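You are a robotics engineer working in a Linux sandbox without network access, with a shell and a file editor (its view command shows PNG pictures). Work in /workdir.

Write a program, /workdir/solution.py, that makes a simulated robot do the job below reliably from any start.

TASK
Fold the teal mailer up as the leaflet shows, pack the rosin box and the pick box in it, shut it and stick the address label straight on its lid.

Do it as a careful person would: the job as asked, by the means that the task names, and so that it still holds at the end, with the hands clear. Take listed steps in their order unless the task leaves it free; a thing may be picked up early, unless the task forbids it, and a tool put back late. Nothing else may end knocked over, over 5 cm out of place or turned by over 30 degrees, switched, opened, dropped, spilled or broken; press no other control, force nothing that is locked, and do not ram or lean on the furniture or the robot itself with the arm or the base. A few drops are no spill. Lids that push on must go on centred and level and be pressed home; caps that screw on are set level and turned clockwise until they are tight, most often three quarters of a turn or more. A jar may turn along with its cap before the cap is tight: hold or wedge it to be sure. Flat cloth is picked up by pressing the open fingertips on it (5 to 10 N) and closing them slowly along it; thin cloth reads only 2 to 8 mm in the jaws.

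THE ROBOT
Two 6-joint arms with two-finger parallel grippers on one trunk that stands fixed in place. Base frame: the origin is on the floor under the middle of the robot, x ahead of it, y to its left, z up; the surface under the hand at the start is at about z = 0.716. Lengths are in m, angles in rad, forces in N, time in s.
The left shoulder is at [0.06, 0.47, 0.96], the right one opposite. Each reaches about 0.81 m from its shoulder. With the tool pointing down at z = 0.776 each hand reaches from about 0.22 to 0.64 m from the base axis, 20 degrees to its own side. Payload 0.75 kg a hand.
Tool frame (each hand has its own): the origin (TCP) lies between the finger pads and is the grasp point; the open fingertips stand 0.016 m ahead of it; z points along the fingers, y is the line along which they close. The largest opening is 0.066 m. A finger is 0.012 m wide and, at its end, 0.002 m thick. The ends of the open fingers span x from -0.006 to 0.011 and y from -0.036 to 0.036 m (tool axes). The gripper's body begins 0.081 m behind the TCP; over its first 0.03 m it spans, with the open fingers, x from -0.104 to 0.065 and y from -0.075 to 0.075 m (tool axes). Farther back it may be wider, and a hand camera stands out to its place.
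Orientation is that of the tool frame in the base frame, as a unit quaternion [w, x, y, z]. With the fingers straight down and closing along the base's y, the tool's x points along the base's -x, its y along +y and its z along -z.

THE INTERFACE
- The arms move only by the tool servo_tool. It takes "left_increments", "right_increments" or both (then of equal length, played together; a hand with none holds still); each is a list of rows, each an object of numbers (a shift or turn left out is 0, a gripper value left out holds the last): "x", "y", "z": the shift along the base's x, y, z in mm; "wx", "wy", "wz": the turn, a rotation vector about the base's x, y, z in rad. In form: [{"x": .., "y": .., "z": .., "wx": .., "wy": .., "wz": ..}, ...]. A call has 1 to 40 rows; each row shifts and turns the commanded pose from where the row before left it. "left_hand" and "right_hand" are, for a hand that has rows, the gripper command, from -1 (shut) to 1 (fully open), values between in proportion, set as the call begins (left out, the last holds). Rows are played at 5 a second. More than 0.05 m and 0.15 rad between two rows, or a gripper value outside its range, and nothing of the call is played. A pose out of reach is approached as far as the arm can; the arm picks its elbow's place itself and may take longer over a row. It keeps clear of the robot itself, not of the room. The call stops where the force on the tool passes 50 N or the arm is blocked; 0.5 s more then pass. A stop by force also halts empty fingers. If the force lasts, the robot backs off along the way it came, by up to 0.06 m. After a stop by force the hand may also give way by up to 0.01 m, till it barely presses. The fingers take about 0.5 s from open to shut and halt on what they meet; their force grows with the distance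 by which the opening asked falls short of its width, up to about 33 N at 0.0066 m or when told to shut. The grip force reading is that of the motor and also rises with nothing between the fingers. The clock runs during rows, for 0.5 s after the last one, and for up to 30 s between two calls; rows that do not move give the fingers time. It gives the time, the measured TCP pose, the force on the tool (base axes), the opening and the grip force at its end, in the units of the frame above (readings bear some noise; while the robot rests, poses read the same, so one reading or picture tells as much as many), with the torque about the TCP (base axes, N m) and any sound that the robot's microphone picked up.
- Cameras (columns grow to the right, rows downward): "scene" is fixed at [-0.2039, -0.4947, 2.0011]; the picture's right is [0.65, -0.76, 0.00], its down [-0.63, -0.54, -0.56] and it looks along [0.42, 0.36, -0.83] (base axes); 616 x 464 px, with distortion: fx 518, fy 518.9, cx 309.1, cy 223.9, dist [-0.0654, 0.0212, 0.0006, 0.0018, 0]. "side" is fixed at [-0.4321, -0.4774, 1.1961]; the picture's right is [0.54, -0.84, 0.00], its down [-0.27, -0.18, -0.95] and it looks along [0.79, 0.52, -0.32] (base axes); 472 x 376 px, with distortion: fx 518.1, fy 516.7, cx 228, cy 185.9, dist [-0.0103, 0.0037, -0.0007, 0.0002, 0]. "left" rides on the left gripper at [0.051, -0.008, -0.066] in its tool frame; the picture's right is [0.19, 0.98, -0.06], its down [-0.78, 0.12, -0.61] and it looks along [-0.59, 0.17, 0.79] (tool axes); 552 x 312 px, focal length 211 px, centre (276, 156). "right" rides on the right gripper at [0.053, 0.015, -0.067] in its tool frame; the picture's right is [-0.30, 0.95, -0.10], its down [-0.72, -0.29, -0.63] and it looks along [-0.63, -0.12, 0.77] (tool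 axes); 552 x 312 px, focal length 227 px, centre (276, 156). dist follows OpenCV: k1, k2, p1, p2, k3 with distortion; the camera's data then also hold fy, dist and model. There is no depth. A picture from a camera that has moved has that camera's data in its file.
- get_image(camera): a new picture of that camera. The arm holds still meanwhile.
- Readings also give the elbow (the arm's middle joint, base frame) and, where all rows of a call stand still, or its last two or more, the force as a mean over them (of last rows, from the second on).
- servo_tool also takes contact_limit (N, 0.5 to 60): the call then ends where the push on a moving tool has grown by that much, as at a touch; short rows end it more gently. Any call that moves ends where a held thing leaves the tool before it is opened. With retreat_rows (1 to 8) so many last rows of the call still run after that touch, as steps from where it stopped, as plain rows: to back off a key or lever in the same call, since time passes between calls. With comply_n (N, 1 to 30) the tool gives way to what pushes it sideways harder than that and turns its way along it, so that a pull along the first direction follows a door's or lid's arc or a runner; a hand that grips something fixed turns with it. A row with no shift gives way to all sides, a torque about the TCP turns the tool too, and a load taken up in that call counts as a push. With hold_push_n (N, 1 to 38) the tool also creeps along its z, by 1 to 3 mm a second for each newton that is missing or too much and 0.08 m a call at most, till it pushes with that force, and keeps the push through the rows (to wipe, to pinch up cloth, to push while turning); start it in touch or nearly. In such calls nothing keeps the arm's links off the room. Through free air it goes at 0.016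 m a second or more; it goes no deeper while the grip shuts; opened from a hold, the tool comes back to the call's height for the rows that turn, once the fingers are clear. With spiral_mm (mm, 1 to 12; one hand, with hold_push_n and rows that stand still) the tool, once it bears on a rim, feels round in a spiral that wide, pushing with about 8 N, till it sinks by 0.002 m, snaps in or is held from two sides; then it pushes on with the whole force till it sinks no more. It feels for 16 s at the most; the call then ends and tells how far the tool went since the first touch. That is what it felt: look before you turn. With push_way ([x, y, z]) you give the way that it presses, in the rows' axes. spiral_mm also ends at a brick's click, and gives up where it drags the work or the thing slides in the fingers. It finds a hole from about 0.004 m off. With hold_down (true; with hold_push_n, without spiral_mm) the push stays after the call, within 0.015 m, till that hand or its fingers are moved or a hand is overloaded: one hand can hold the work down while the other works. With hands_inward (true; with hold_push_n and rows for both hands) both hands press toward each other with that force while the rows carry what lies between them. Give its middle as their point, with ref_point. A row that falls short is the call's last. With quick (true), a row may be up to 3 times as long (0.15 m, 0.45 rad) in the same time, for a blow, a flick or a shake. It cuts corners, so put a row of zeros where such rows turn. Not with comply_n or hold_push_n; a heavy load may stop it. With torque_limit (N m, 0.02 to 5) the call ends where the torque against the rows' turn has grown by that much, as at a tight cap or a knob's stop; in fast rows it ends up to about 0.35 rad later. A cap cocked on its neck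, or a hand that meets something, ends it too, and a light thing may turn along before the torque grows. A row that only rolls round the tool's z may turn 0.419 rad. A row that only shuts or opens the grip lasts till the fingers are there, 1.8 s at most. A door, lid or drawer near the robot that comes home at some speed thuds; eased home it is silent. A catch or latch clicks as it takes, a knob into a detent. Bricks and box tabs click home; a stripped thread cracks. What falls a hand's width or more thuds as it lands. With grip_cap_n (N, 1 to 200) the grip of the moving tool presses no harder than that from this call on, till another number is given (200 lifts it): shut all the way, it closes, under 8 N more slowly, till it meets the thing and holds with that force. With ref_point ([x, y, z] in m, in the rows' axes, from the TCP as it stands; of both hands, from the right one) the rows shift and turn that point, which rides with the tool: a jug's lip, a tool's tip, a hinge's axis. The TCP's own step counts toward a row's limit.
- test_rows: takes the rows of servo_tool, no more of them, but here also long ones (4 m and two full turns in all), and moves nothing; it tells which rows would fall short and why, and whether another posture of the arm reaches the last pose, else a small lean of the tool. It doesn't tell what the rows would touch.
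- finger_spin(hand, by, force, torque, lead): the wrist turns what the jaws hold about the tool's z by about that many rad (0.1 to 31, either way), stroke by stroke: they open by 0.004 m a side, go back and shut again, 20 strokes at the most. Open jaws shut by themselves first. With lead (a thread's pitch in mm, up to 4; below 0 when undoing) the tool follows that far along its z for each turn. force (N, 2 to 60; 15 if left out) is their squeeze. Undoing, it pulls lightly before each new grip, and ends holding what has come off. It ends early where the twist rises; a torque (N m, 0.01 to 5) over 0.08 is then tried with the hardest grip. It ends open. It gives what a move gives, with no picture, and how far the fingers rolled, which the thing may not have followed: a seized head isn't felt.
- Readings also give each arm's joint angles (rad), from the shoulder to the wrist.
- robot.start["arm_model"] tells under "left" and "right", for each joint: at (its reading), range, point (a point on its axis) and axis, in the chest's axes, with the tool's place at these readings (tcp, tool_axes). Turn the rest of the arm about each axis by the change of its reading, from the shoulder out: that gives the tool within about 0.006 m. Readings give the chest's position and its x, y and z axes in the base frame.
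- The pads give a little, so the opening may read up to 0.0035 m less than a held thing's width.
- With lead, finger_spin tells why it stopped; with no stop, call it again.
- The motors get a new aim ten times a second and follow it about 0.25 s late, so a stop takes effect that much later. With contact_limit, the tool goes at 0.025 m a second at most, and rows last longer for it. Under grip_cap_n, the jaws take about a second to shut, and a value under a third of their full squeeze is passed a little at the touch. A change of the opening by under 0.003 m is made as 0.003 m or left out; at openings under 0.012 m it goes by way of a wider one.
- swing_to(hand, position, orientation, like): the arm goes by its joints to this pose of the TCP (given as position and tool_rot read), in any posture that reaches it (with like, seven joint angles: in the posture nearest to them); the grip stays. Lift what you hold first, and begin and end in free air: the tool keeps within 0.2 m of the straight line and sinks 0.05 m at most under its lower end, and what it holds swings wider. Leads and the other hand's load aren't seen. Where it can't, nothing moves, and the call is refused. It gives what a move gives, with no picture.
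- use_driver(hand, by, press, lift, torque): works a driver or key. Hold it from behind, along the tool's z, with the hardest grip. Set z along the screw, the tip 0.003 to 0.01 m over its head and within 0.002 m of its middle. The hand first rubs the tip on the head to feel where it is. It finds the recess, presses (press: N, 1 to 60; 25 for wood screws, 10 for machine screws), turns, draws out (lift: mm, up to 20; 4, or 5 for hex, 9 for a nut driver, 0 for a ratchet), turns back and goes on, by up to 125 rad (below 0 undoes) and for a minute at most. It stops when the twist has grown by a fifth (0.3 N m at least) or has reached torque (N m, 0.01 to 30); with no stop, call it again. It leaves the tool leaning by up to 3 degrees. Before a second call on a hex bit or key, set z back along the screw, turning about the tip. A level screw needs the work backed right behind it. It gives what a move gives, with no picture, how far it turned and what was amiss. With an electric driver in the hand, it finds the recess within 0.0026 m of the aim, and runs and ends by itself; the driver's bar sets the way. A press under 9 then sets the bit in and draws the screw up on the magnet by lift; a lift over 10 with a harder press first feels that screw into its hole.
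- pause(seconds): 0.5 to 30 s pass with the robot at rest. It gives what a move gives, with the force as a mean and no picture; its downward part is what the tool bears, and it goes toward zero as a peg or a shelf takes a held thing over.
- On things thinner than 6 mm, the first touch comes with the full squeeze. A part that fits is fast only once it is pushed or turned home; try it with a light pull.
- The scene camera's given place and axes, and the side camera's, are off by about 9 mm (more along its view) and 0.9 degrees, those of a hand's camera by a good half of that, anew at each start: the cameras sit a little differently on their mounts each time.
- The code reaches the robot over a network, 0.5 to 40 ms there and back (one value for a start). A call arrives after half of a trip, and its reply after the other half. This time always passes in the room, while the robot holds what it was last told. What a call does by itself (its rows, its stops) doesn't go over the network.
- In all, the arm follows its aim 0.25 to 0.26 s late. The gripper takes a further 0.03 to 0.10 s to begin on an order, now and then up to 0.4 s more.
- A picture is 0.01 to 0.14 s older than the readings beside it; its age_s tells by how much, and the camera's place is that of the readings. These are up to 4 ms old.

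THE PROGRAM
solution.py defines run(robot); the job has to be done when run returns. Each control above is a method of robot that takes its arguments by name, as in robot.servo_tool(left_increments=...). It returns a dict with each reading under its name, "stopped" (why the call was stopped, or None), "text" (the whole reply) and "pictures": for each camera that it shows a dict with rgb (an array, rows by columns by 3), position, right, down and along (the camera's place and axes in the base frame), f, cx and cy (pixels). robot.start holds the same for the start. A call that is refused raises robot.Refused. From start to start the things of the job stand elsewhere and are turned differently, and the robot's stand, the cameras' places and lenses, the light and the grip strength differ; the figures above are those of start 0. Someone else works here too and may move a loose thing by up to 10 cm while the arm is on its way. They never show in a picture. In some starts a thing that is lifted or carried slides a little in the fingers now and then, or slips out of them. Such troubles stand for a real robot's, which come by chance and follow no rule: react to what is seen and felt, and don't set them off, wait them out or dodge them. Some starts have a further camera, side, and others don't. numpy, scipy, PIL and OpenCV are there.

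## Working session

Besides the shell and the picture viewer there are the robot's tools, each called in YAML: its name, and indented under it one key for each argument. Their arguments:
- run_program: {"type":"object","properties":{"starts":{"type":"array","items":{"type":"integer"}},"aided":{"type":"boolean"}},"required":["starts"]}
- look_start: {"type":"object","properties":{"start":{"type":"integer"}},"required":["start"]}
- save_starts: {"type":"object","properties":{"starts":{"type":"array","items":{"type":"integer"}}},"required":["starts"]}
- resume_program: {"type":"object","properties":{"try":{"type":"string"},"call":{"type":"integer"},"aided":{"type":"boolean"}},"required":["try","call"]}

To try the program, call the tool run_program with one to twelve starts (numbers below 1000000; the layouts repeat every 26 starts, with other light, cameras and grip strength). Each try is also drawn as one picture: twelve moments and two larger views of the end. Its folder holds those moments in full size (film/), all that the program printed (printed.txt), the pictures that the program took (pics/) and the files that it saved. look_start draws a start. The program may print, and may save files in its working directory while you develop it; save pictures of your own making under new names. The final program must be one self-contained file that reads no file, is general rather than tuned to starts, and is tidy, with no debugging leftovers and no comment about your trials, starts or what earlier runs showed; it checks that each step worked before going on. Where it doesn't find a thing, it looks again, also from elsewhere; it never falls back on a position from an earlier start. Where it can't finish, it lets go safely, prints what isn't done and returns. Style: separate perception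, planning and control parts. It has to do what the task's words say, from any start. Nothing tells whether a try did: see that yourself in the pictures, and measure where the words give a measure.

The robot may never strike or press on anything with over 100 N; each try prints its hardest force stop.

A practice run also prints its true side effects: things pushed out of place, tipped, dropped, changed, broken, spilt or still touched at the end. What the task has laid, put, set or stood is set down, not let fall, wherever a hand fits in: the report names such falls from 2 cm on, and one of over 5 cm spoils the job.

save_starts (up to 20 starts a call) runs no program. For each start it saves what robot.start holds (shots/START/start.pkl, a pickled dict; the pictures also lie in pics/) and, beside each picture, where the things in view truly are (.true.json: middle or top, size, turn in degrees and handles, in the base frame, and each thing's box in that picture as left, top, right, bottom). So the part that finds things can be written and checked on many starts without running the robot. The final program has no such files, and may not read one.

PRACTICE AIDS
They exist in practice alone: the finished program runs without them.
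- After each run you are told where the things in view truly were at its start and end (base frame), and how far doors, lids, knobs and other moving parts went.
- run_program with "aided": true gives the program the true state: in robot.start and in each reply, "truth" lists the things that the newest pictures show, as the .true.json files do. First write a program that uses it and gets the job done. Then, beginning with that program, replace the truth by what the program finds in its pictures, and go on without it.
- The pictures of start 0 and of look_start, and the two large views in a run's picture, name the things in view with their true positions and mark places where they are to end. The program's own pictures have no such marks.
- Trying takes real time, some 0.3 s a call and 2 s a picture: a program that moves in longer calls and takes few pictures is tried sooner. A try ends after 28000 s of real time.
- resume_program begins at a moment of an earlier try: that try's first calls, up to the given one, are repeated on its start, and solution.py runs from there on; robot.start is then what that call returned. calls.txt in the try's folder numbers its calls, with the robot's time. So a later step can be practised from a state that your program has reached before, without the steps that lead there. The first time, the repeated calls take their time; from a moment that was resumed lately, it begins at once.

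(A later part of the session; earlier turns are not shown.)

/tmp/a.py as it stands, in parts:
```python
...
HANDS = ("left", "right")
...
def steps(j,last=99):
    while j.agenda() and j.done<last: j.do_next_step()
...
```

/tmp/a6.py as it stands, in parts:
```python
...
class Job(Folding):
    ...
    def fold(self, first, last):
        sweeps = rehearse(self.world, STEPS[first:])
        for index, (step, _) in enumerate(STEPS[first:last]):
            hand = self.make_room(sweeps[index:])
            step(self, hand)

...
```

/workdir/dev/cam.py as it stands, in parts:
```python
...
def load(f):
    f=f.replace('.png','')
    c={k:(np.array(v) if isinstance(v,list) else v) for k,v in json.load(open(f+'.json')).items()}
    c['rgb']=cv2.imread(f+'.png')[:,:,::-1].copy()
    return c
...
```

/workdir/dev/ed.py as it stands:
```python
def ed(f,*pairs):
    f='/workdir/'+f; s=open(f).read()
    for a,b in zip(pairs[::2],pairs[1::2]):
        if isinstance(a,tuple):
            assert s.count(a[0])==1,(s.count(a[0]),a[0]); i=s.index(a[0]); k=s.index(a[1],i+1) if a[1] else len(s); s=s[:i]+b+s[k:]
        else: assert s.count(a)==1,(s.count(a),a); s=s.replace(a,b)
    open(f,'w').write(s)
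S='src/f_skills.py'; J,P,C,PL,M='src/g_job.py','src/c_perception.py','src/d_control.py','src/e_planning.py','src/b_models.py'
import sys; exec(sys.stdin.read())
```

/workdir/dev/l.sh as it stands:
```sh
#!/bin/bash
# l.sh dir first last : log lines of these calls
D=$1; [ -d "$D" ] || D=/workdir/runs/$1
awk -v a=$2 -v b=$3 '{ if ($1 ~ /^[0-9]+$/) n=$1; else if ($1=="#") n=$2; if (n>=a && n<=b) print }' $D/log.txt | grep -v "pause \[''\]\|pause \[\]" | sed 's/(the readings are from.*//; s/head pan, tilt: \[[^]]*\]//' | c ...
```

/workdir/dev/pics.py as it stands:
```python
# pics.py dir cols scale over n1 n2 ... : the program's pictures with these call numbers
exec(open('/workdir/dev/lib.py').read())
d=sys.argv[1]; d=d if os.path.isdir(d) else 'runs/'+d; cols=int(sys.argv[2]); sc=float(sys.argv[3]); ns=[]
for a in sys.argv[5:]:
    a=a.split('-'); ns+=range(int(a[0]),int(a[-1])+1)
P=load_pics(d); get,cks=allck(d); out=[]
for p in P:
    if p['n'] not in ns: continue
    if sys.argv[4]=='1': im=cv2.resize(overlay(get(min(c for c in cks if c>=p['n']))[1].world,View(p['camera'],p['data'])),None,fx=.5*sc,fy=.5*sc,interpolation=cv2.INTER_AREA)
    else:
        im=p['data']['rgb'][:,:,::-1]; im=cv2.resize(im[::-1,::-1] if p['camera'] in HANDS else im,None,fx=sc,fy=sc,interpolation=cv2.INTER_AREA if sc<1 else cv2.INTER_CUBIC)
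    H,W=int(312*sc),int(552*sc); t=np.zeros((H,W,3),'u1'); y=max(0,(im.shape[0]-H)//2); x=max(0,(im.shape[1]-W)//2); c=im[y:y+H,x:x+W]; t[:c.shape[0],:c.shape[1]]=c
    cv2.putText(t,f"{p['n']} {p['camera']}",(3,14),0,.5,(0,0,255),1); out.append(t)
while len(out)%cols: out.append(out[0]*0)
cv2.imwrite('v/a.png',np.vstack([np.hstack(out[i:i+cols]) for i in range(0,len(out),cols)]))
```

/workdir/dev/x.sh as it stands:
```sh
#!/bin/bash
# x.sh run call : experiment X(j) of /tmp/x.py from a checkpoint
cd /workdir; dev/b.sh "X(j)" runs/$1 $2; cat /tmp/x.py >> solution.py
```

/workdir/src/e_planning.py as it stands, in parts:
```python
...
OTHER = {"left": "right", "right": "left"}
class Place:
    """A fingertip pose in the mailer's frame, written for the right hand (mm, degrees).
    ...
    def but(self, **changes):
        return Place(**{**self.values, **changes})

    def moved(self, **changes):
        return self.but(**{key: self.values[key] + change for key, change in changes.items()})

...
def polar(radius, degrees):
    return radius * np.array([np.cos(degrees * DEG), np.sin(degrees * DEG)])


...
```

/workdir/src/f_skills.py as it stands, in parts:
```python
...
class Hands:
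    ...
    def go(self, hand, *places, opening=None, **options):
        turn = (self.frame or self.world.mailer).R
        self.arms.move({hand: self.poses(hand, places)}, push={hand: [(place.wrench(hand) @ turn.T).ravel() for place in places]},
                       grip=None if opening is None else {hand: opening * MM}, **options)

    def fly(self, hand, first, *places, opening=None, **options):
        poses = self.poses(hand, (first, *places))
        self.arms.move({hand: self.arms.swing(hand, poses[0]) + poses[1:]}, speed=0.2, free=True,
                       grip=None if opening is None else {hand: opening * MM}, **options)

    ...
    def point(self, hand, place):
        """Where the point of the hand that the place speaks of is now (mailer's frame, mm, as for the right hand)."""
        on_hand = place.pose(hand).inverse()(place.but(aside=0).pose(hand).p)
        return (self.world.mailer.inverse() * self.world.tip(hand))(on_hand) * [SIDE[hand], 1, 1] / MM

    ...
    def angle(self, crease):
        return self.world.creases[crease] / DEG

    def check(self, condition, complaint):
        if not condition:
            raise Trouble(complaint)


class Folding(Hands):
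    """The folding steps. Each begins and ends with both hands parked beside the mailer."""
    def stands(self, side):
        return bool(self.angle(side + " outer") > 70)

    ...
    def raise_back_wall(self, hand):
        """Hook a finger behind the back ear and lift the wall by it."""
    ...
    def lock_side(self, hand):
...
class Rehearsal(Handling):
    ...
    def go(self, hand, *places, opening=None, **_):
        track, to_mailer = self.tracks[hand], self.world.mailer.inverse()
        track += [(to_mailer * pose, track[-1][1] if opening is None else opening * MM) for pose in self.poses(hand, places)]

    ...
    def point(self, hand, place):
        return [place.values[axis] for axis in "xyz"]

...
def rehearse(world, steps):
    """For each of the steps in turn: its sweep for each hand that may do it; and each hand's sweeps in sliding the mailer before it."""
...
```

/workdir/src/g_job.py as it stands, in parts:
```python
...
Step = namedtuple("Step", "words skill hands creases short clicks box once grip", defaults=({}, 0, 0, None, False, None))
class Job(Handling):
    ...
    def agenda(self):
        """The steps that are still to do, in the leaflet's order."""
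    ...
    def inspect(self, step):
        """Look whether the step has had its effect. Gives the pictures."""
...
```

resume_program:
  try: "110_start204"
  call: 320
  aided: true

```text
start 204: the program ran to its end; ended at 689 s after 16 calls; force stops 0; side effects: kit mailer right side is still touched; kit mailer left side is still touched; kit mailer left inner is still touched; picture: runs/111_start204/film.png
truly, at the start (base frame, m): teal mailer middle [0.292, -0.009, 0.714], turned -71.0 degrees; rosin box middle [0.306, 0.281, 0.722], turned -111.0 degrees; teal mailer inside top [0.296, -0.008, 0.715], turned -71.0 degrees; pick box middle [0.426, 0.253, 0.723], turned -73.0 degrees; address label middle [0.35, -0.343, 0.787], turned -78.0 degrees; teal mailer right inner wall middle [0.355, -0.193, 0.714], turned to 0.0 degrees (shut 90.0, open 0.0); teal mailer right wall top middle [0.344, -0.161, 0.714], turned to 0.0 degrees (shut 90.0, open 0.0); teal mailer right outer wall middle [0.332, -0.128, 0.714], turned to -0.0 degrees (shut 90.0, open 0.0); teal mailer right back ear middle [0.408, -0.09, 0.714], turned to 0.0 degrees (shut 90.0, open 0.0); label feeder middle [0.39, -0.334, 0.75], turned -78.0 degrees; teal mailer left lid wing middle [0.419, 0.145, 0.714], turned to 0.0 degrees (shut 90.0, open 0.0); teal mailer right front ear middle [0.249, -0.144, 0.714], turned to -0.0 degrees (shut 90.0, open 0.0); teal mailer right lid wing middle [0.487, -0.054, 0.714], turned to 0.0 degrees (shut 90.0, open 0.0); teal mailer left back ear middle [0.335, 0.125, 0.714], turned to 0.0 degrees (shut 90.0, open 0.0); teal mailer back wall middle [0.373, 0.018, 0.714], turned to -0.0 degrees (shut 90.0, open 0.0); mailer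 leaflet middle [0.581, 0.471, 0.845], turned -84.0 degrees
truly, at the end (base frame, m): teal mailer middle [0.381, 0.02, 0.714], turned -90.0 degrees; rosin box middle [0.298, 0.363, 0.722], turned -111.0 degrees; teal mailer inside top [0.385, 0.02, 0.715], turned -90.0 degrees; pick box middle [0.41, 0.364, 0.723], turned -73.0 degrees; address label middle [0.35, -0.343, 0.787], turned -78.0 degrees; teal mailer left inner wall middle [0.382, 0.085, 0.761], turned to 52.2 degrees (shut 90.0, open 0.0); teal mailer right wall top middle [0.38, -0.139, 0.714], turned to 0.8 degrees (shut 90.0, open 0.0); teal mailer left wall top middle [0.382, 0.113, 0.778], turned to 76.1 degrees (shut 90.0, open 0.0); teal mailer right outer wall middle [0.38, -0.105, 0.714], turned to -0.1 degrees (shut 90.0, open 0.0); teal mailer left outer wall middle [0.382, 0.115, 0.745], turned to 87.4 degrees (shut 90.0, open 0.0); teal mailer right inner wall middle [0.38, -0.174, 0.714], turned to 0.0 degrees (shut 90.0, open 0.0); teal mailer left back ear middle [0.414, 0.108, 0.745], turned to 94.3 degrees (shut 90.0, open 0.0); teal mailer right back ear middle [0.412, -0.068, 0.745], turned to 93.8 degrees (shut 90.0, open 0.0); teal mailer right front ear middle [0.35, -0.068, 0.744], turned to 92.8 degrees (shut 90.0, open 0.0); teal mailer front wall middle [0.327, 0.021, 0.745], turned to 89.9 degrees (shut 90.0, open 0.0); teal mailer left lid wing middle [0.441, 0.125, 0.829], turned to 0.8 degrees (shut 90.0, open 0.0)
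truly, parts that move: teal mailer right inner wall turns from 90 (shut) to 0 (open) degrees: 0 at the start, 0 to 0.2 on the way, 0 at the end; teal mailer right wall top turns from 90 (shut) to 0 (open) degrees: 0 at the start, 0 to 1.3 on the way, 0.8 at the end; teal mailer right outer wall turns from 90 (shut) to 0 (open) degrees: -0 at the start, -0.1 to 1.5 on the way, -0.1 at the end; teal mailer right back ear turns from 90 (shut) to 0 (open) degrees: 0 at the start, -30.5 to 165.3 on the way, 93.8 at the end; teal mailer left lid wing turns from 90 (shut) to 0 (open) degrees: 0 at the start, 0 to 0.8 on the way, 0.8 at the end; teal mailer right front ear turns from 90 (shut) to 0 (open) degrees: -0 at the start, -34.7 to 164.3 on the way, 92.8 at the end; teal mailer right lid wing turns from 90 (shut) to 0 (open) degrees: 0 at the start, -3.4 to 1.5 on the way, 0.7 at the end; teal mailer left back ear turns from 90 (shut) to 0 (open) degrees: 0 at the start, -32.8 to 165.8 on the way, 94.3 at the end
```

```bash
cd /workdir && d=runs/$(ls runs | tail -1); echo $d; cut -c1-200 $d/log.txt; ls $d
```

```text
runs/111_start204
321 L -158,-4,67 e2,0,1 w49.9 | front=90? back=86? LFE=89 LBE=89 LO=49 LT=56 LI=38 LW=1 RFE=93 RBE=94 RT=1 RW=1? M381,20,714/-90 R298,363,722/-111 P410,364,723/-73 A350,-343,787/-78
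322 L -114,-3,55 e1,1,6 F-8,-9,10 | LFE=92 LBE=135 LO=67 LT=70 LI=44
   tips [[-137.4, -1.4, 47.9], [-89.8, -3.8, 62.8]] ff 0.0
323 snap left | front=90? back=86? LFE=92 LBE=135 LO=67 LT=70 LI=44 LW=1 RFE=93 RBE=94 RT=1 RW=1? M381,20,714/-90 R298,363,722/-111 P410,364,723/-73 A350,-343,787/-78
324 L -106,-3,56 | LBE=95 LO=68 LT=69
   tips [[-129.5, -2.3, 49.2], [-81.8, -4.4, 63.7]] ff 0.0
325 snap left | front=90? back=86? LFE=92 LBE=95 LO=68 LT=69 LI=44 LW=1 RFE=93 RBE=94 RT=1 RW=1? M381,20,714/-90 R298,363,722/-111 P410,364,723/-73 A350,-343,787/-78
326 L -97,-4,59 | LBE=94 LO=65 LT=67
   tips [[-120.4, -2.7, 51.6], [-72.7, -4.6, 66.0]] ff 0.1
327 snap left | front=90? back=86? LFE=92 LBE=94 LO=65 LT=67 LI=44 LW=1 RFE=93 RBE=94 RT=1 RW=1? M381,20,714/-90 R298,363,722/-111 P410,364,723/-73 A350,-343,787/-78
328 L -85,-4,60 | LO=74 LT=61 LI=43
   tips [[-109.4, -2.7, 52.8], [-61.4, -4.6, 67.4]] ff 0.1
329 snap left | front=90? back=86? LFE=92 LBE=94 LO=74 LT=61 LI=43 LW=1 RFE=93 RBE=94 RT=1 RW=1? M381,20,714/-90 R298,363,722/-111 P410,364,723/-73 A350,-343,787/-78
330 L -74,-3,61 | LO=85 LT=57 LI=40
   tips [[-98.1, -2.2, 53.9], [-50.0, -4.2, 68.4]] ff 1.0
331 snap left | front=90? back=86? LFE=92 LBE=94 LO=85 LT=57 LI=40 LW=1 RFE=93 RBE=94 RT=1 RW=1? M381,20,714/-90 R298,363,722/-111 P410,364,723/-73 A350,-343,787/-78
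332 L -73,-3,56 | LT=62 LI=42
   tips [[-97.7, -2.5, 52.9], [-48.3, -3.3, 59.7]] ff 0.7
333 snap left | front=90? back=86? LFE=92 LBE=94 LO=85 LT=62 LI=42 LW=1 RFE=93 RBE=94 RT=1 RW=1? M381,20,714/-90 R298,363,722/-111 P410,364,723/-73 A350,-343,787/-78
334 L -73,-2,42 | LO=88 LT=76 LI=52
   tips [[-97.2, -2.4, 46.3], [-48.1, -1.2, 37.7]] ff 0.1
335 snap left | front=90 back=86? LFE=92 LBE=94 LO=88 LT=76 LI=52 LW=1? RFE=93 RBE=94 RT=1 RW=1? M381,20,714/-90 R298,363,722/-111 P410,364,723/-73 A350,-343,787/-78
336 snap side | front=90 back=86? LFE=92 LBE=94 LO=87 LT=76 LI=52 LW=1? RFE=93 RBE=94 RT=1 RW=1? M381,20,714/-90 R298,363,722/-111 P410,364,723/-73 A350,-343,787/-78
calls.txt
ck.pkl
film
film.png
log.txt
pics
pics.pkl
printed.txt
s323_left.jpg
s325_left.jpg
s327_left.jpg
s329_left.jpg
s331_left.jpg
s333_left.jpg
s335_left.jpg
s336_side.jpg
solution.py
```

```bash
cd /workdir && sed -n 75,250p src/e_planning.py
```

```text
        width, depth, height = self.size
        front = z * np.sin(self.slant) - (y + depth / 2) * np.cos(self.slant)
        gaps = np.array([np.abs(x) - width / 2, np.maximum(y - depth / 2, front), z - height])
        return np.linalg.norm(np.maximum(gaps, 0), axis=0) + np.minimum(gaps.max(axis=0), 0)


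class Room:
    """Judges where work can be done."""

    def __init__(self, world, things):
        self.world = world
        shapes = {"stand": (STAND, STAND_SLANT), "feeder": (FEEDER,), **{name: (size,) for name, size in BOXES.items()}}
        self.obstacles = {name: Obstacle(pose, *shapes[name]) for name, pose in things.items() if name in shapes}
        self.obstacles["robot's deck"] = Obstacle(Pose(), DECK)
        for hand, arm in world.arms.items():
            self.obstacles[f"{hand} arm's foot"] = Obstacle(Pose(arm.points[0] * EY), (2 * 0.156, 0.19, 0.905))
        if "feeder" in things:
            self.obstacles["label"] = Obstacle(things["feeder"] * LABEL_ON_FEEDER, (*LABEL, 0))
        if "wall" in things:
            self.obstacles["wall"] = Obstacle(things["wall"] * Pose(EY / 2), (3, 1, 1))

    def margins(self, sweep, frames, without=()):
        """With the sweep in each of the frames: the room to spare to each obstacle and to each arm's limits."""
        origins, turns = np.array([frame.p for frame in frames])[:, None], np.array([frame.R for frame in frames])
        points = origins + sweep.points @ turns.transpose(0, 2, 1)
        margins = {name: obstacle.distance(points).min(axis=1) for name, obstacle in self.obstacles.items() if name not in without}
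        for hand, tools in sweep.tools.items():
            positions = origins + np.array([tool.p for tool in tools]) @ turns.transpose(0, 2, 1)
            margins[hand] = 0.1 * self.world.arms[hand].ease(positions, turns[:, None] @ [tool.R for tool in tools]).min(axis=1)
        return margins

    def margin(self, sweep, frames, without=()):
        return np.min(list(self.margins(sweep, frames, without).values()), axis=0)


def way_between(start, goal):
    return [start.toward(goal, share) for share in np.linspace(0, 1, 7)]


def apart(pose, other):
    """How far the mailer's edges are from each other in two poses."""
    return np.linalg.norm(pose.twist_to(other) * [1, 1, 0, 0, 0, 0.15])


WORK_ROOM = 16 * MM
DRAG_ROOM = 22 * MM


def plan_stations(room, sweeps, drags, failures=0):
    """Where the mailer should lie for each of the coming steps (None: where it is), and which hand does it.

    For each step, sweeps has its sweep for each hand that may do it, and drags has each hand's choice of sweeps
    in sliding the mailer before it. Tight places are weighed against more sliding;
    the first step wants more room after each of its failures.
    """
    def tightness(margins, enough):
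        return (np.maximum(enough - np.max(margins, axis=0), 0) / (9 * MM)) ** 2

    here = room.world.mailer
    stations = [here] + [Pose([x, y, here.p[2]]).turned(yaw * DEG) for x in np.arange(0.31, 0.42, 0.015)
                         for y in np.arange(-0.12, 0.125, 0.02) for yaw in range(-114, -65, 8)]
    spots = np.array([np.r_[station.p[:2], 0.25 * station.yaw] for station in stations])
    sliding = 1 + 5 * np.linalg.norm(spots - spots[:, None], axis=2) - np.eye(len(stations))
    awkward = 8 * np.sum((spots - [0.375, 0, -np.pi / 8]) ** 2, axis=1)
    cost, choices = 0, []
    for options, choices_of_hands in zip(sweeps[::-1], drags[::-1]):
        margins = np.array([room.margin(sweep, stations, BOXES) for sweep in options.values()])
        cramped = sum(tightness([room.margin(sweep, stations, BOXES) for sweep in choice], DRAG_ROOM) for choice in choices_of_hands)
        wanted = WORK_ROOM * (1 + failures / 2 * (options is sweeps[0]))
        total = sliding + (sliding > 0) * (cramped + cramped[:, None]) + cost + awkward + tightness(margins, wanted)
        cost = total.min(axis=1)
        choices.insert(0, (total.argmin(axis=1), np.array(list(options))[margins.argmax(axis=0)]))
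    plan, at = [], 0
    for best_next, best_hand in choices:
        plan.append((None if best_next[at] == at else stations[best_next[at]], str(best_hand[best_next[at]])))
        at = best_next[at]
    return plan


def plan_slide(room, goal):
    """The stations by which the mailer slides to the goal clear of the other things."""
    here, card = room.world.mailer, Sweep({}, card_points(room.world.creases))
    if room.margin(card, way_between(here, goal)[1:], BOXES).min() > 8 * MM:
        return [goal]

    def worth(via):
        frames = way_between(here, via)[1:] + way_between(via, goal)
        return min(room.margin(card, frames, BOXES).min(), 12 * MM) - 0.03 * np.linalg.norm(via.p - (here.p + goal.p) / 2)

    shifts = np.linspace(-0.06, 0.06, 5)
    return [max((Pose((here.p + goal.p) / 2 + [x, y, 0], here.toward(goal, share).R)
                 for x in shifts for y in shifts for share in (0.5, 0.1, 0.9)), key=worth), goal]


def roomiest(room, hand, options, frames, enough):
    """Of a hand's options (places, opening), the first with room enough in all the frames, else the least tight."""
    return max(options, key=lambda option: min(room.margin(Sweep.of(hand, *option), frames).min(), enough))


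BOX_GRIP = Place(0, 0, 7, fore=10, twist=-90)
BOX_LIFT = 32


def plan_box_grip(room, name, pose, hands=HANDS):
    """The room to spare, the hand and the way round in which a box is best taken."""
    frames = [pose.turned(turn * DEG) for turn in ((0, 180, 90, 270) if BOXES[name][0] == BOXES[name][1] else (0, 180))]
    options = []
    for hand in hands:
        margins = room.margin(Sweep.of(hand, [BOX_GRIP, BOX_GRIP.moved(z=120)], BOXES[name][0] / MM + 18), frames, [name])
        options += [(min(margin, 20 * MM), hand, frame) for margin, frame in zip(margins, frames)]
    return max(options, key=lambda option: option[0])


def work_area(world, plan, sweeps):
    """Points low over the table that the mailer or a hand will pass."""
    here, card, points = world.mailer, Sweep({}, card_points(world.creases)).points, []
    for (station, hand), options in zip(plan, sweeps):
        if station:
            points += [frame(card) for frame in way_between(here, station)]
        here = station or here
        points.append(here(options[hand].points))
    points = np.vstack(points)
    return cKDTree(points[points[:, 2] < world.table + 35 * MM, :2])


def plan_parking(room, bench, busy, name, hand, start):
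    """The nearest spot of bare table outside the work area to which the hand can carry a box."""
    bare = (bench.bare > 0) | (np.linalg.norm(bench.chart.points - start.p, axis=2) < 0.06)
    spots = bench.chart.points[::4, ::4][cv2.blur(bare.astype(np.float32), (25, 25))[::4, ::4] > 0.97]
    spots = spots[(busy.query(spots[:, :2])[0] > 0.085) & (np.linalg.norm(spots - start.p, axis=1) < 0.45)]
    frames = [Pose(spot, start.R).turned(turn * DEG) for spot in spots for turn in (0, -40, 40, -80, 80)]
    if not frames:
        return None
    margins = room.margin(Sweep.of(hand, [BOX_GRIP, BOX_GRIP.moved(z=120)], 66), frames, [name])
    margins = np.minimum(margins, room.margin(Sweep({}, rectangle(BOXES[name], 0.015)), frames, [name]))
    costs = [np.linalg.norm(start.twist_to(frame) * [1, 1, 1, 0, 0, 0.1]) for frame in frames] - 30 * np.minimum(margins, 20 * MM)

    def carrying_room(frame):
        track = [(each * BOX_GRIP.moved(z=BOX_LIFT).pose(hand), FULL_OPENING) for each in way_between(start, frame)[1:]]
        return min(room.margin(Sweep({hand: track}), [Pose()], BOXES)[0], 8 * MM)

    return max((frames[index] for index in costs.argsort()[:40]), key=carrying_room)


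LABEL_GRIPS = [Place(18, -36, 0, out=out, twist=90, swing=swing) for out, swing in ((70, 18), (62, 9), (48, 3), (42, 18))]
LABEL_VIEWS = [Place(-10, -10, 75, fore=-8, twist=90), Place(45, -5, 65, out=46, fore=-10, twist=90),
               Place(20, 10, 75, out=32, fore=-14, twist=90), Place(40, -45, 45, out=38, twist=90, swing=24),
               Place(55, -42, 38, out=52, twist=90, swing=16)]


def plan_label_views(room, hand, label):
    """The two best places that the hand can look at the label from."""
    return sorted(LABEL_VIEWS, key=lambda place: -min(room.margin(Sweep.of(hand, [place], 66), [label])[0], 16 * MM))[:2]


def label_approach(grip):
    x, y = polar(28, -grip.values["swing"])
    return grip.moved(x=1.6 * x, y=1.6 * y, z=45), grip.moved(x=x, y=y, z=3), grip


def plan_label_grip(room, feeder, enough=20 * MM):
    """Whether a hand gets at the label past the robot's deck; that hand, and its flattest grip that does."""
    options = [(hand, grip) for grip in LABEL_GRIPS for hand in sorted(HANDS, key=lambda hand: SIDE[hand] * feeder.p[1])]
    margins = [room.margin(Sweep.of(hand, label_approach(grip), 20), [feeder * LABEL_ON_FEEDER], ("feeder", "label", *BOXES))[0]
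               for hand, grip in options]
    return max(margins) > 0.8 * enough, *options[np.minimum(margins, enough).argmax()]


def plan_nudge(room, hand, feeder):
    """The poses through which a push on its near corner swings the feeder: a little beyond the first where the label can be taken."""
    arc = [feeder * Pose.about(-0.16 * SIDE[hand] * EX, EZ, SIDE[hand] * angle * DEG) for angle in range(0, 23, 2)]
    return arc[:4 + next((i for i, pose in enumerate(arc) if plan_label_grip(room, pose)[0]), len(arc))]
```

```bash
cd /workdir && python3 dev/ed.py <<'E'
ed(S,("    def lock_side(self, hand):","        for lean, opening, depth in ((-24, 42, 32)"),
'''    def lock_side(self, hand):
        """Push the rolled side upright, squeeze its inner wall down against it and press the tabs home."""
        beside = Place(97.5, -3, 47, out=27, fore=8, twist=-90, aside=-25)

        def squeezing(lean, opening, depth):
            x, z = np.array([96, 64.5]) - polar(depth, 90 - lean) - polar(0.089 * depth * (lean < 0), -lean)
            return beside.but(x=max(x, 97) if lean > 0 else x, z=z, out=lean, aside=-opening / 2)

        enough = 2 + 2 * self.stands(OTHER[hand])
        over, shut, astride = squeezing(-10, 50, 20), squeezing(-19, 21, 36), Place(89, -3, 32, out=-15, fore=8, twist=-90)
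        if self.stands(hand):
            self.fly(hand, astride.but(x=130, y=-20, z=120, out=0), astride.but(z=80, out=0), over, opening=50)
        else:
            self.fly(hand, beside.but(x=228, z=129, out=17), beside.but(x=183, z=53), opening=50)
            self.go(hand, beside.but(x=138, z=43), beside, squeezing(8, 50, 17), over, speed=0.07)
        self.check(self.point(hand, over)[2] < over.values["z"] + 12, "a finger came down on the side wall")
''')
ed(J,'''        sweeps, drags = rehearse(self.world, steps)
''','''        if any(self.angle(side + " outer") > 25 and not self.stands(side) for side in HANDS):
            return steps[0].hands[0]   # a half-rolled side leaves its hand no place to slide the mailer by
        sweeps, drags = rehearse(self.world, steps)
''')
E
cat > /tmp/x.py <<'E'

def X(j):
    j.lock_side('left')
E
dev/x.sh 110_start204 320
```

```text
(no output)
```

resume_program:
  try: "110_start204"
  call: 320
  aided: true

```text
start 204: the program ran to its end; ended at 676 s after 0 calls; force stops 0; side effects: kit mailer right side is still touched; picture: runs/112_start204/film.png
truly, at the start (base frame, m): teal mailer middle [0.292, -0.009, 0.714], turned -71.0 degrees; rosin box middle [0.306, 0.281, 0.722], turned -111.0 degrees; teal mailer inside top [0.296, -0.008, 0.715], turned -71.0 degrees; pick box middle [0.426, 0.253, 0.723], turned -73.0 degrees; address label middle [0.35, -0.343, 0.787], turned -78.0 degrees; teal mailer right inner wall middle [0.355, -0.193, 0.714], turned to 0.0 degrees (shut 90.0, open 0.0); teal mailer right wall top middle [0.344, -0.161, 0.714], turned to 0.0 degrees (shut 90.0, open 0.0); teal mailer right outer wall middle [0.332, -0.128, 0.714], turned to -0.0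 degrees (shut 90.0, open 0.0); teal mailer right back ear middle [0.408, -0.09, 0.714], turned to 0.0 degrees (shut 90.0, open 0.0); label feeder middle [0.39, -0.334, 0.75], turned -78.0 degrees; teal mailer left lid wing middle [0.419, 0.145, 0.714], turned to 0.0 degrees (shut 90.0, open 0.0); teal mailer right front ear middle [0.249, -0.144, 0.714], turned to -0.0 degrees (shut 90.0, open 0.0); teal mailer right lid wing middle [0.487, -0.054, 0.714], turned to 0.0 degrees (shut 90.0, open 0.0); teal mailer left back ear middle [0.335, 0.125, 0.714], turned to 0.0 degrees (shut 90.0, open 0.0); teal mailer back wall middle [0.373, 0.018, 0.714], turned to -0.0 degrees (shut 90.0, open 0.0); mailer leaflet middle [0.581, 0.471, 0.845], turned -84.0 degrees
truly, at the end (base frame, m): teal mailer middle [0.381, 0.02, 0.714], turned -90.0 degrees; rosin box middle [0.298, 0.363, 0.722], turned -111.0 degrees; teal mailer inside top [0.385, 0.02, 0.715], turned -90.0 degrees; pick box middle [0.41, 0.364, 0.723], turned -73.0 degrees; address label middle [0.35, -0.343, 0.787], turned -78.0 degrees; teal mailer right wall top middle [0.38, -0.139, 0.714], turned to 0.8 degrees (shut 90.0, open 0.0); teal mailer right outer wall middle [0.38, -0.105, 0.714], turned to -0.1 degrees (shut 90.0, open 0.0); teal mailer right inner wall middle [0.38, -0.174, 0.714], turned to 0.0 degrees (shut 90.0, open 0.0); teal mailer right back ear middle [0.413, -0.068, 0.746], turned to 93.8 degrees (shut 90.0, open 0.0); teal mailer right front ear middle [0.35, -0.068, 0.744], turned to 92.8 degrees (shut 90.0, open 0.0); teal mailer left inner wall middle [0.382, 0.128, 0.786], turned to 38.3 degrees (shut 90.0, open 0.0); teal mailer left lid wing middle [0.444, 0.125, 0.829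], turned to 0.8 degrees (shut 90.0, open 0.0); teal mailer left front ear middle [0.352, 0.111, 0.744], turned to 89.1 degrees (shut 90.0, open 0.0); teal mailer right lid wing middle [0.443, -0.085, 0.829], turned to 0.7 degrees (shut 90.0, open 0.0); teal mailer left outer wall middle [0.382, 0.135, 0.738], turned to 48.9 degrees (shut 90.0, open 0.0); teal mailer left back ear middle [0.415, 0.11, 0.746], turned to 89.1 degrees (shut 90.0, open 0.0)
truly, parts that move: teal mailer right inner wall turns from 90 (shut) to 0 (open) degrees: 0 at the start, 0 to 0 on the way, 0 at the end; teal mailer right wall top turns from 90 (shut) to 0 (open) degrees: 0 at the start, 0 to 0.8 on the way, 0.8 at the end; teal mailer right outer wall turns from 90 (shut) to 0 (open) degrees: -0 at the start, -0.1 to -0 on the way, -0.1 at the end; teal mailer right back ear turns from 90 (shut) to 0 (open) degrees: 0 at the start, 0 to 93.8 on the way, 93.8 at the end; teal mailer left lid wing turns from 90 (shut) to 0 (open) degrees: 0 at the start, 0 to 0.8 on the way, 0.8 at the end; teal mailer right front ear turns from 90 (shut) to 0 (open) degrees: -0 at the start, -0 to 92.8 on the way, 92.8 at the end; teal mailer right lid wing turns from 90 (shut) to 0 (open) degrees: 0 at the start, 0 to 0.7 on the way, 0.7 at the end; teal mailer left back ear turns from 90 (shut) to 0 (open) degrees: 0 at the start, 0 to 89.1 on the way, 89.1 at the end
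```

```bash
cd /workdir && d=runs/$(ls runs | tail -1); echo $d; cut -c1-200 $d/log.txt; CUT=150 dev/l.sh 110_start206 105 200 | grep -v "^  note"
```

```text
runs/112_start204
# 320 lock_side left
TROUBLE 320 a hand cannot reach where it has to go < lock_side X
EXC Trouble('a hand cannot reach where it has to go') X>g>lock_side>fly>_move>move
   self.fly(hand, beside.but(x=228, z=129, out=17), beside.but(x=183, z=53), opening=50)
# 107 raise_back_wall left
108 R 41,-15,13 e1,0,-2 w59.8 |
109 R 40,-14,5 F-1,0,18 | M372,-41,729/-91
110 R 40,-14,5 F2,-3,31 |
111 R 40,-14,5 F-3,-1,28 |
# 111 pinch left fore
112 L -100,82,29 e0,-2,-2 |
  see 685/843 err -2,1/-0.1
116 L -98,85,7 e2,1,1 |
117 L -99,85,8 |
118 L -100,84,6 |
119 L -101,85,2 F2,2,26 |
120 L -101,85,1 e-1,1,2 F-8,-10,14 w65.1 |
121 L -100,86,0 F5,5,36 w66.1 |
122 L -100,85,0 F5,4,37 w63.3 |
123 L -105,75,13 e-5,-1,0 F12,12,15 w59.8 | back=24 LBE=7 M369,-39,729/-89
124 L -105,75,13 e-5,-1,0 F12,12,15 |
125 L -100,79,75 w65.8 | back=5
126 L -109,91,37 e-2,-1,-5 w53.6 | lid=-2
  see 682/837 err -1,0/-0.2
130 L -107,92,3 e0,0,-2 |
131 L -106,93,8 e1,1,3 |
132 L -108,91,4 |
133 L -107,93,5 |
   tight left j5 0.24 slack 0.17
   tight left j5 0.24 slack 0.17
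134 L -104,25,44 e1,-5,-1 | back=16 LBE=35 M368,-39,729/-89
136 L -175,32,123 |
137 L -225,-72,150 w65.8 |
138 R 45,-16,105 | M367,-40,729/-88
139 R 224,-71,150 w66.1 |
  see 767/1326 1124/1312 1125/1313 1124/1313 err -1,0/-0.1
TROUBLE 143 the back crease is at 17 degrees < inspect do_next_step
# 143 recover
144 R 235,-86,234 |
145 R 257,-75,260 |
146 L -242,-78,234 |
147 L -341,-55,261 |
  see 1225/1340 1226/1339 1225/1337 err -1,0/-0.1
# 151 look_around
152 L -239,-19,211 |
154 L -393,-14,210 e-2,-1,0 |
156 L -543,-30,209 e-2,-1,-1 |
158 L -344,-55,260 e-2,0,0 |
159 R 159,-32,211 | lid=-1
161 R 309,-36,210 |
163 R 459,-61,209 |
165 R 260,-74,261 e2,1,1 |
168 L -226,-72,150 |
169 R 225,-72,150 |
  see 732/1305 1120/1286 1119/1286 1121/1287 err 0,0/-0.1
TROUBLE 173 the back crease is at 17 degrees < inspect recover
# 173 take_box left rosin box
174 L -335,-70,124 |
176 L -339,-69,49 |
178 L -340,-69,33 |
180 L -340,-69,27 w57.7 |
181 L -340,-69,5 |
182 L -339,-68,4 w39.5 | R288,297,738/-90
183 L -341,-69,35 | R287,300,769/-90/t1
184 L -372,-84,36 | R271,330,770/-90
# 184 put_box left 270,328/90
185 L -372,-84,36 |
186 L -372,-84,4 | R270,331,738/-90
187 L -373,-85,3 e-2,-1,-1 w48.6 |
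188 L -371,-85,79 |
189 L -370,-85,124 |
190 L -225,-72,151 w65.5 |
191 R 225,-72,150 |
# 191 raise_back_wall left
192 R 40,-15,16 w59.8 |
193 R 40,-15,5 F-3,1,15 |
194 R 40,-15,5 F-4,-1,27 |
195 R 40,-15,5 F-7,0,31 |
196 L -111,84,46 e-4,-5,-5 w53.6 |
  see 666/836 666/836 err 0,0/-0.2
200 L -108,88,14 | LBE=25 M367,-41,729/-88
```

```bash
cd /workdir && python3 dev/ed.py <<'E'
ed(S,"beside = Place(97.5, -3, 47, out=27, fore=8, twist=-90, aside=-25)","beside = Place(97.5, -3, 51, out=17, fore=8, twist=-90, aside=-25)",
'''            self.fly(hand, beside.but(x=228, z=129, out=17), beside.but(x=183, z=53), opening=50)
            self.go(hand, beside.but(x=138, z=43), beside, squeezing(8, 50, 17), over, speed=0.07)
''','''            self.fly(hand, beside.but(x=228, z=129), beside.but(x=183, z=59), opening=50)
            self.go(hand, beside.but(x=138, z=48), beside.but(x=120), beside, beside.but(z=46), speed=0.06)
            self.go(hand, *[squeezing(lean, 50, 20) for lean in (12, 8, 4, 0, -5)], over)
''')
E
dev/x.sh 110_start204 320
```

```text
(no output)
```

resume_program:
  try: "110_start204"
  call: 320
  aided: true

```text
start 204: the program ran to its end; ended at 698 s after 13 calls; force stops 0; side effects: kit mailer right side is still touched; picture: runs/113_start204/film.png
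truly, at the start (base frame, m): teal mailer middle [0.292, -0.009, 0.714], turned -71.0 degrees; rosin box middle [0.306, 0.281, 0.722], turned -111.0 degrees; teal mailer inside top [0.296, -0.008, 0.715], turned -71.0 degrees; pick box middle [0.426, 0.253, 0.723], turned -73.0 degrees; address label middle [0.35, -0.343, 0.787], turned -78.0 degrees; teal mailer right inner wall middle [0.355, -0.193, 0.714], turned to 0.0 degrees (shut 90.0, open 0.0); teal mailer right wall top middle [0.344, -0.161, 0.714], turned to 0.0 degrees (shut 90.0, open 0.0); teal mailer right outer wall middle [0.332, -0.128, 0.714], turned to -0.0 degrees (shut 90.0, open 0.0); teal mailer right back ear middle [0.408, -0.09, 0.714], turned to 0.0 degrees (shut 90.0, open 0.0); label feeder middle [0.39, -0.334, 0.75], turned -78.0 degrees; teal mailer left lid wing middle [0.419, 0.145, 0.714], turned to 0.0 degrees (shut 90.0, open 0.0); teal mailer right front ear middle [0.249, -0.144, 0.714], turned to -0.0 degrees (shut 90.0, open 0.0); teal mailer right lid wing middle [0.487, -0.054, 0.714], turned to 0.0 degrees (shut 90.0, open 0.0); teal mailer left back ear middle [0.335, 0.125, 0.714], turned to 0.0 degrees (shut 90.0, open 0.0); teal mailer back wall middle [0.373, 0.018, 0.714], turned to -0.0 degrees (shut 90.0, open 0.0); mailer leaflet middle [0.581, 0.471, 0.845], turned -84.0 degrees
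truly, at the end (base frame, m): teal mailer middle [0.382, 0.02, 0.714], turned -91.0 degrees; teal mailer inside top [0.386, 0.02, 0.715], turned -91.0 degrees; pick box middle [0.41, 0.364, 0.723], turned -73.0 degrees; address label middle [0.35, -0.343, 0.787], turned -78.0 degrees; teal mailer right wall top middle [0.38, -0.139, 0.714], turned to 0.8 degrees (shut 90.0, open 0.0); teal mailer right outer wall middle [0.38, -0.105, 0.714], turned to -0.1 degrees (shut 90.0, open 0.0); teal mailer right inner wall middle [0.38, -0.174, 0.714], turned to 0.0 degrees (shut 90.0, open 0.0); teal mailer right back ear middle [0.412, -0.068, 0.745], turned to 93.8 degrees (shut 90.0, open 0.0); teal mailer right front ear middle [0.35, -0.068, 0.744], turned to 92.8 degrees (shut 90.0, open 0.0); teal mailer left wall top middle [0.383, 0.111, 0.777], turned to 79.7 degrees (shut 90.0, open 0.0); teal mailer left lid wing middle [0.44, 0.125, 0.829], turned to 0.8 degrees (shut 90.0, open 0.0); teal mailer left outer wall middle [0.383, 0.114, 0.746], turned to 89.6 degrees (shut 90.0, open 0.0); teal mailer left inner wall middle [0.383, 0.107, 0.747], turned to 99.5 degrees (shut 90.0, open 0.0); teal mailer right lid wing middle [0.438, -0.085, 0.829], turned to 0.7 degrees (shut 90.0, open 0.0); teal mailer lid middle [0.44, 0.02, 0.829], turned to 0.3 degrees (shut 90.0, open 0.0); teal mailer back wall middle [0.437, 0.02, 0.745], turned to 87.9 degrees (shut 90.0, open 0.0)
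truly, parts that move: teal mailer right inner wall turns from 90 (shut) to 0 (open) degrees: 0 at the start, 0 to 0 on the way, 0 at the end; teal mailer right wall top turns from 90 (shut) to 0 (open) degrees: 0 at the start, 0 to 0.8 on the way, 0.8 at the end; teal mailer right outer wall turns from 90 (shut) to 0 (open) degrees: -0 at the start, -0.1 to 2.2 on the way, -0.1 at the end; teal mailer right back ear turns from 90 (shut) to 0 (open) degrees: 0 at the start, 0 to 93.8 on the way, 93.8 at the end; teal mailer left lid wing turns from 90 (shut) to 0 (open) degrees: 0 at the start, 0 to 0.8 on the way, 0.8 at the end; teal mailer right front ear turns from 90 (shut) to 0 (open) degrees: -0 at the start, -0 to 92.8 on the way, 92.8 at the end; teal mailer right lid wing turns from 90 (shut) to 0 (open) degrees: 0 at the start, 0 to 0.7 on the way, 0.7 at the end; teal mailer left back ear turns from 90 (shut) to 0 (open) degrees: 0 at the start, 0 to 90 on the way, 89.5 at the end
```

```bash
cd /workdir && d=runs/$(ls runs | tail -1); echo $d; cut -c1-200 $d/log.txt; for d in runs/110_* runs/105_* runs/103_*; do echo "$d: $(grep -m1 'raise_back_wall' $d/log.txt | cut -d' ' -f4) $(awk '/raise_back_wall/{f=1} f&&/pause/{print p; exit} /^[0-9]/{p=$0}' $d/log.txt | cut -c1-100)"; done
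```

```text
runs/113_start204
# 320 lock_side left
321 L -157,-4,67 e2,0,1 w49.9 | front=90? back=86 LFE=89? LBE=89 LO=49 LT=56? LI=38 LW=1 RFE=93 RBE=94 RT=1 RW=1 M381,20,714/-90 R298,363,722/-111 P410,364,723/-73 A350,-343,787/-78
322 L -74,-4,54 | LO=85 LI=42
323 L -73,-2,42 | LO=87 LI=52
324 L -85,-2,28 e2,-1,2 w42.0 | LO=89 LI=68
325 L -87,-2,30 e5,0,4 w33.6 | LBE=90 LI=76 M381,20,715/-90/tilt1
326 L -89,-2,30 e6,0,4 w26.6 | LI=94 M381,20,714/-91
327 L -89,-2,35 e5,0,9 w14.2 | LO=90 LI=119 RO=1 M382,20,716/-91/tilt1
328 L -90,-2,31 e4,0,5 w15.8 | LI=113 M382,20,714/-91
329 L -91,-2,30 e4,1,4 F8,2,15 w16.3 | LI=101
330 L -91,-2,28 e4,1,2 F11,2,23 w16.8 | heard: click, click
331 L -90,-3,34 e5,0,4 w15.6 | back=87 RO=2 M382,20,717/-91/tilt2
332 L -88,-3,34 e1,0,2 w39.6 | back=88 LI=100 M382,20,714/-91
333 L -130,-20,121 |
runs/110_start201: left 131 L -106,29,45 w54.8 | back=86 LBE=30 LW=-1
runs/110_start203: left 114 L -107,30,46 e-2,1,1 w54.2 | back=86 LBE=23 LW=-2
runs/110_start204: right 135 R 105,30,46 w54.5 | back=87 RBE=20 RW=-3
runs/110_start206: left 134 L -104,25,44 e1,-5,-1 | back=16 LBE=35 M368,-39,729/-89
runs/110_start210: left 133 L -107,31,45 e-2,1,0 w54.6 | back=86 LBE=21 LW=-1
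runs/110_start211: left 143 L -106,29,45 w54.5 | back=87 LBE=22 LW=-2
runs/110_start214: left 145 L -106,30,45 | back=86 LBE=26 LW=-1
runs/110_start215: right 139 R 105,29,45 w54.7 | back=87 RBE=23 RW=-2
runs/110_start218: right 129 R 106,31,45 w54.7 | back=86 RBE=20 RW=-2
runs/110_start220: right 167 R 106,31,46 e1,1,1 | back=85 RBE=19 RW=-2 M370,67,716/-100
runs/110_start221: right 108 R 106,29,45 w54.6 | back=87 RBE=21 RW=-2
runs/110_start222: left 135 L -105,28,45 w54.7 | back=87 LBE=32 LW=-1
runs/105_start114: right 135 R 106,30,46 w54.4 | back=86 RBE=21 RW=-3 M383,15,724/-92
runs/105_start153: left 122 L -107,29,46 e-2,-1,1 w54.7 | back=87 LBE=23 LW=-2
runs/105_start78: left 135 L -107,29,45 e-2,0,0 w54.0 | back=87 LBE=24 LW=-2
runs/105_start79: left 151 L -105,30,45 w54.8 | back=87 LBE=21 LW=-2
runs/105_start80: right 181 R 106,30,46 w54.7 | back=86 RBE=20 RW=-1
runs/105_start81: right 122 R 106,27,46 e1,-2,1 | back=87 RBE=27 M375,16,724/-92
runs/105_start86: right 159 R 106,29,44 w54.6 | back=88 RBE=25 RW=-2
runs/105_start93: right 120 R 106,28,45 w54.6 | back=87 RBE=24 RW=-1
runs/105_start95: right 134 R 105,29,45 w54.5 | back=87 RBE=23 RW=-2
runs/105_start96: left 120 L -107,29,45 | back=88 LBE=24 LW=-1
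runs/103_start123: left 130 L -106,29,45 | back=86 LBE=27 LW=-1 M379,77,723/-95
runs/103_start127: right 123 R 105,29,45 w54.9 | back=87 RBE=24 RW=-2 M362,35,727/-99
runs/103_start58: left 132 L -105,31,45 w54.7 | back=87 LBE=21 LW=-2
runs/103_start59: right 191 R 104,28,45 | back=88 RBE=24 RW=-3
runs/103_start63: right 130 R 107,29,45 w54.5 | back=85 RBE=26
runs/103_start64: left 135 L -106,29,45 w54.6 | back=86 LBE=30
runs/103_start65: right 109 R 106,30,45 | back=87 RBE=22 RW=-2
runs/103_start68: right 136 R 105,31,45 w54.7 | back=86 RBE=20 RW=-1
runs/103_start77: left 118 L -105,30,45 w55.1 | back=86 LBE=29 LW=-2
runs/103_start88: right 134 R 106,30,46 w54.6 | back=86 RBE=22 RW=-2
```

```bash
cd /workdir && sed -n 1,110p src/b_models.py | grep -n -i -A32 "^def _\?panels\|^PANELS\|^class Panel" | cut -c1-190 | head -90; CUT=150 dev/l.sh 110_start206 196 330 | grep -B1 "pause\|LBE=\|raise_back" | head -60; grep -n "def hand_hull" -A22 src/b_models.py
```

```text
  see 666/836 666/836 err 0,0/-0.2
200 L -108,88,14 | LBE=25 M367,-41,729/-88
--
   tight left j5 0.24 slack 0.21
202 L -103,24,44 e2,-6,-1 | back=17 LBE=37
--
  see 1163/1325 1161/1324 err 0,1/-0.1
# 251 raise_back_wall left
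--
  see 681/885 687/888 err 0,1/0.7
260 L -108,90,15 | LBE=26
261 L -103,24,44 e2,-5,-1 | LBE=38
--
  see 1180/1307 1178/1309 err 0,1/0.5
# 311 raise_back_wall left
--
  see 691/895 689/900 err 0,1/0.1
320 L -108,89,15 | LBE=26 M412,-56,729/-67
321 L -104,21,43 e1,-9,-2 | back=18 LBE=39
124:def hand_hull(opening):
125-    """Points on the outside of a hand, in the fingertips' frame."""
126-    half = opening / 2 / MM
127-    points = [(x, half + y, -back) for back, y, xs in ((0, 1, (-5, 5)), (20, 10, (-12, 9)), (40, 19, (-19, 13)), (60, 27, (-26, 18)))
128-              for x in xs]
129-    points += [(x, y, z) for x in (-20, 20) for y in (15, 45, 75) for z in (-88, -112)]
130-    points += [(63, 22, z) for z in (-84, -103)]
131-    points += [(x, 25, z) for x in (-60, -90, -117) for z in (-109, -150)]
132-    points += [(x, 25, z) for x in (-25, 25) for z in (-150, -180, -210, -240)]
133-    return np.vstack([points, np.multiply(points, [1, -1, 1])]) * MM
134-
135-
136-# The mailer's frame: origin in the middle of its floor, in the card's middle plane;
137-# x to its right, y toward the lid, z up. The die cut is given in millimetres.
138-CARD = 3 * MM
139-
140-
141-class Panel:
142-    def __init__(self, parent, pivot, axis, outline):
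143-        outline = np.array(outline, float)
144-        if cv2.contourArea(outline.astype(np.float32), oriented=True) < 0:
145-            outline = outline[::-1]
146-        self.parent = parent
```

```bash
cd /workdir && sed -n 136,206p src/b_models.py | cut -c1-200; python3 - <<'E'
import pickle
c=pickle.load(open('runs/110_start206/ck.pkl','rb')); print([k for k in sorted(c) if 105<k<140])
E
python3 dev/pics.py runs/110_start206 2 1 0 128 129 >/dev/null 2>&1; ls -la v/a.png; cat dev/s0.sh
```

```text
# The mailer's frame: origin in the middle of its floor, in the card's middle plane;
# x to its right, y toward the lid, z up. The die cut is given in millimetres.
CARD = 3 * MM


class Panel:
    def __init__(self, parent, pivot, axis, outline):
        outline = np.array(outline, float)
        if cv2.contourArea(outline.astype(np.float32), oriented=True) < 0:
            outline = outline[::-1]
        self.parent = parent
        self.pivot = np.r_[pivot, 0] * MM
        self.axis = np.asarray(axis, float)
        self.outline = np.c_[outline, np.zeros(len(outline))] * MM


def die_cut():
    def both_sides(half):
        return half + [(-x, y) for x, y in half[::-1]]

    panels = {
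        "floor": Panel(None, (0, 0), EX, both_sides([(93.2, -54), (93.2, 54)])),
        "front": Panel("floor", (0, -54), -EX, both_sides([(90, -116.3), (90, -54)])),
        "back": Panel("floor", (0, 54), EX, both_sides([(90, 54), (90, 117)])),
        "lid": Panel("back", (0, 117), EX, both_sides([(82, 117), (82, 221.7)])),
        "tuck": Panel("lid", (0, 221.7), EX,
                      both_sides([(77.6, 221.7), (77, 256), (74.5, 266), (68, 274), (58, 277.3)])),
    }
    ear = [(90, 57), (134, 57), (138, 61), (138, 98.5), (113.5, 113), (90, 114.5)]
    for side, sign in (("left", -1), ("right", 1)):
        for name, parent, outline in (
                ("front ear", "front", [(x, -y) for x, y in ear]),
                ("back ear", "back", ear),
                ("outer", "floor", [(93.2, -55.3), (156.2, -55.3), (156.2, 55.3), (93.2, 55.3)]),
                ("top", side + " outer", [(156.2, -51.5), (163.2, -51.2), (163.2, 51.2), (156.2, 51.5)]),
                ("inner", side + " top", [(163.2, -51.2), (222, -48.3), (222, 48.3), (163.2, 51.2)]),
                ("wing", "lid", [(82, 119), (93, 121), (105, 128), (115, 137), (134.3, 163),
                                 (134.3, 196), (82, 213)])):
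            panels[f"{side} {name}"] = Panel(parent, (sign * outline[0][0], 0), -sign * EY,
                                             [(sign * x, y) for x, y in outline])
    return panels


PANELS = die_cut()
CREASES = [name for name in PANELS if name != "floor"]


# The other things: footprint and height in metres. The boxes' sizes vary by about a tenth.
BOXES = {"rosin box": (0.040, 0.040, 0.022), "pick box": (0.046, 0.076, 0.021)}
BOX_BAND = 0.38  # the share of a box's length that the white band across its middle takes up
LABEL = (0.060, 0.085)
FEEDER = (0.120, 0.118, 0.075)
LABEL_ON_FEEDER = Pose([0, -0.040, FEEDER[2]])
STAND = (0.420, 0.193, 0.265)
STAND_SLANT = 28 * DEG
DECK = (0.352, 1.3, 0.830)  # the block that bears the arms, around the base frame's origin


def rectangle(size, grown=0.0):
    return np.array([[1, 1, 0], [-1, 1, 0], [-1, -1, 0], [1, -1, 0]]) * (np.r_[size[:2], 0] / 2 + grown)


def panel_poses(floor, angles):
    """Where each panel's flat coordinates go for these crease angles."""
    poses = {"floor": floor}
    for name in CREASES:
        panel = PANELS[name]
        poses[name] = poses[panel.parent] * Pose.about(panel.pivot, panel.axis, angles.get(name, 0.0))
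    return poses


[107, 108, 109, 110, 111, 115, 116, 117, 118, 119, 120, 121, 122, 123, 124, 125, 129, 130, 131, 132, 133, 135, 136, 137, 138]
-rw-r--r-- 1 agent agent 425909 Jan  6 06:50 v/a.png
#!/bin/bash
# s0.sh start "python statements using j" outname [sim options] : my stand-in, the start's own layout
cd /workdir; export OMP_NUM_THREADS=1 OPENBLAS_NUM_THREADS=1; S=$1; C="$2"; O=/tmp/$3; shift 3
(cat src/*.py dev/devlib.py dev/common.py; echo "def main(robot):"; echo "    j=begin(robot,False); $C") > $O.py
python3 dev/sim.py $S src=$O.py out=$O err=1 "$@" ; cut -c1-${CUT:-200} $O/log.txt | tail -${TAIL:-200}
```

View /workdir/v/a.png

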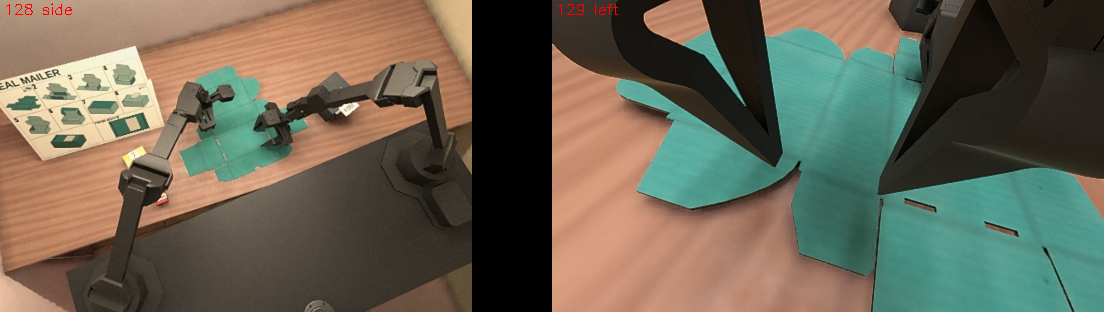

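```bash
cd /workdir && python3 dev/ed.py <<'E'
ed(S,'''        """Hook a finger behind the back ear and lift the wall by it."""''','''        """Hook a finger behind the back ear and lift the wall by it, close to the ear's root so that the ear does not fold."""''',
'''        path = [hook.but(press=3), hook.moved(y=-9, forward=2.5), hook.moved(y=-9, z=1, forward=2.5)]
''','''        bite = hook.moved(x=-7, y=-9, forward=2.5)
        path = [hook.but(press=3), hook.moved(x=-4, y=-2), hook.moved(x=-7, y=-4, inward=0.5), bite, bite.moved(z=1)]
''',
"path.append(hook.but(x=105, y=51 + reach, z=height, fore=fore, out=np.interp(angle, (15, 60), (5, 22)), forward=2.5))",
"path.append(bite.but(y=51 + reach, z=height, fore=fore, out=np.interp(angle, (15, 60), (5, 22))))")
ed(J,'''        return [
            Step("raise the back wall", "raise_back_wall", HANDS,''','''        by_straight_ears = [side for side in HANDS if self.angle(side + " back ear") < 20] or HANDS
        return [
            Step("raise the back wall", "raise_back_wall", by_straight_ears,''')
E
cat > /tmp/x.py <<'E'

def X(j):
    hold,pu=j.hold,j.pinch_up
    Folding.hold=lambda *a:None; Folding.pinch_up=lambda *a:None
    j.raise_back_wall('left'); j.inspect(j.agenda()[0])
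E
dev/x.sh 110_start206 125
```

```text
(no output)
```

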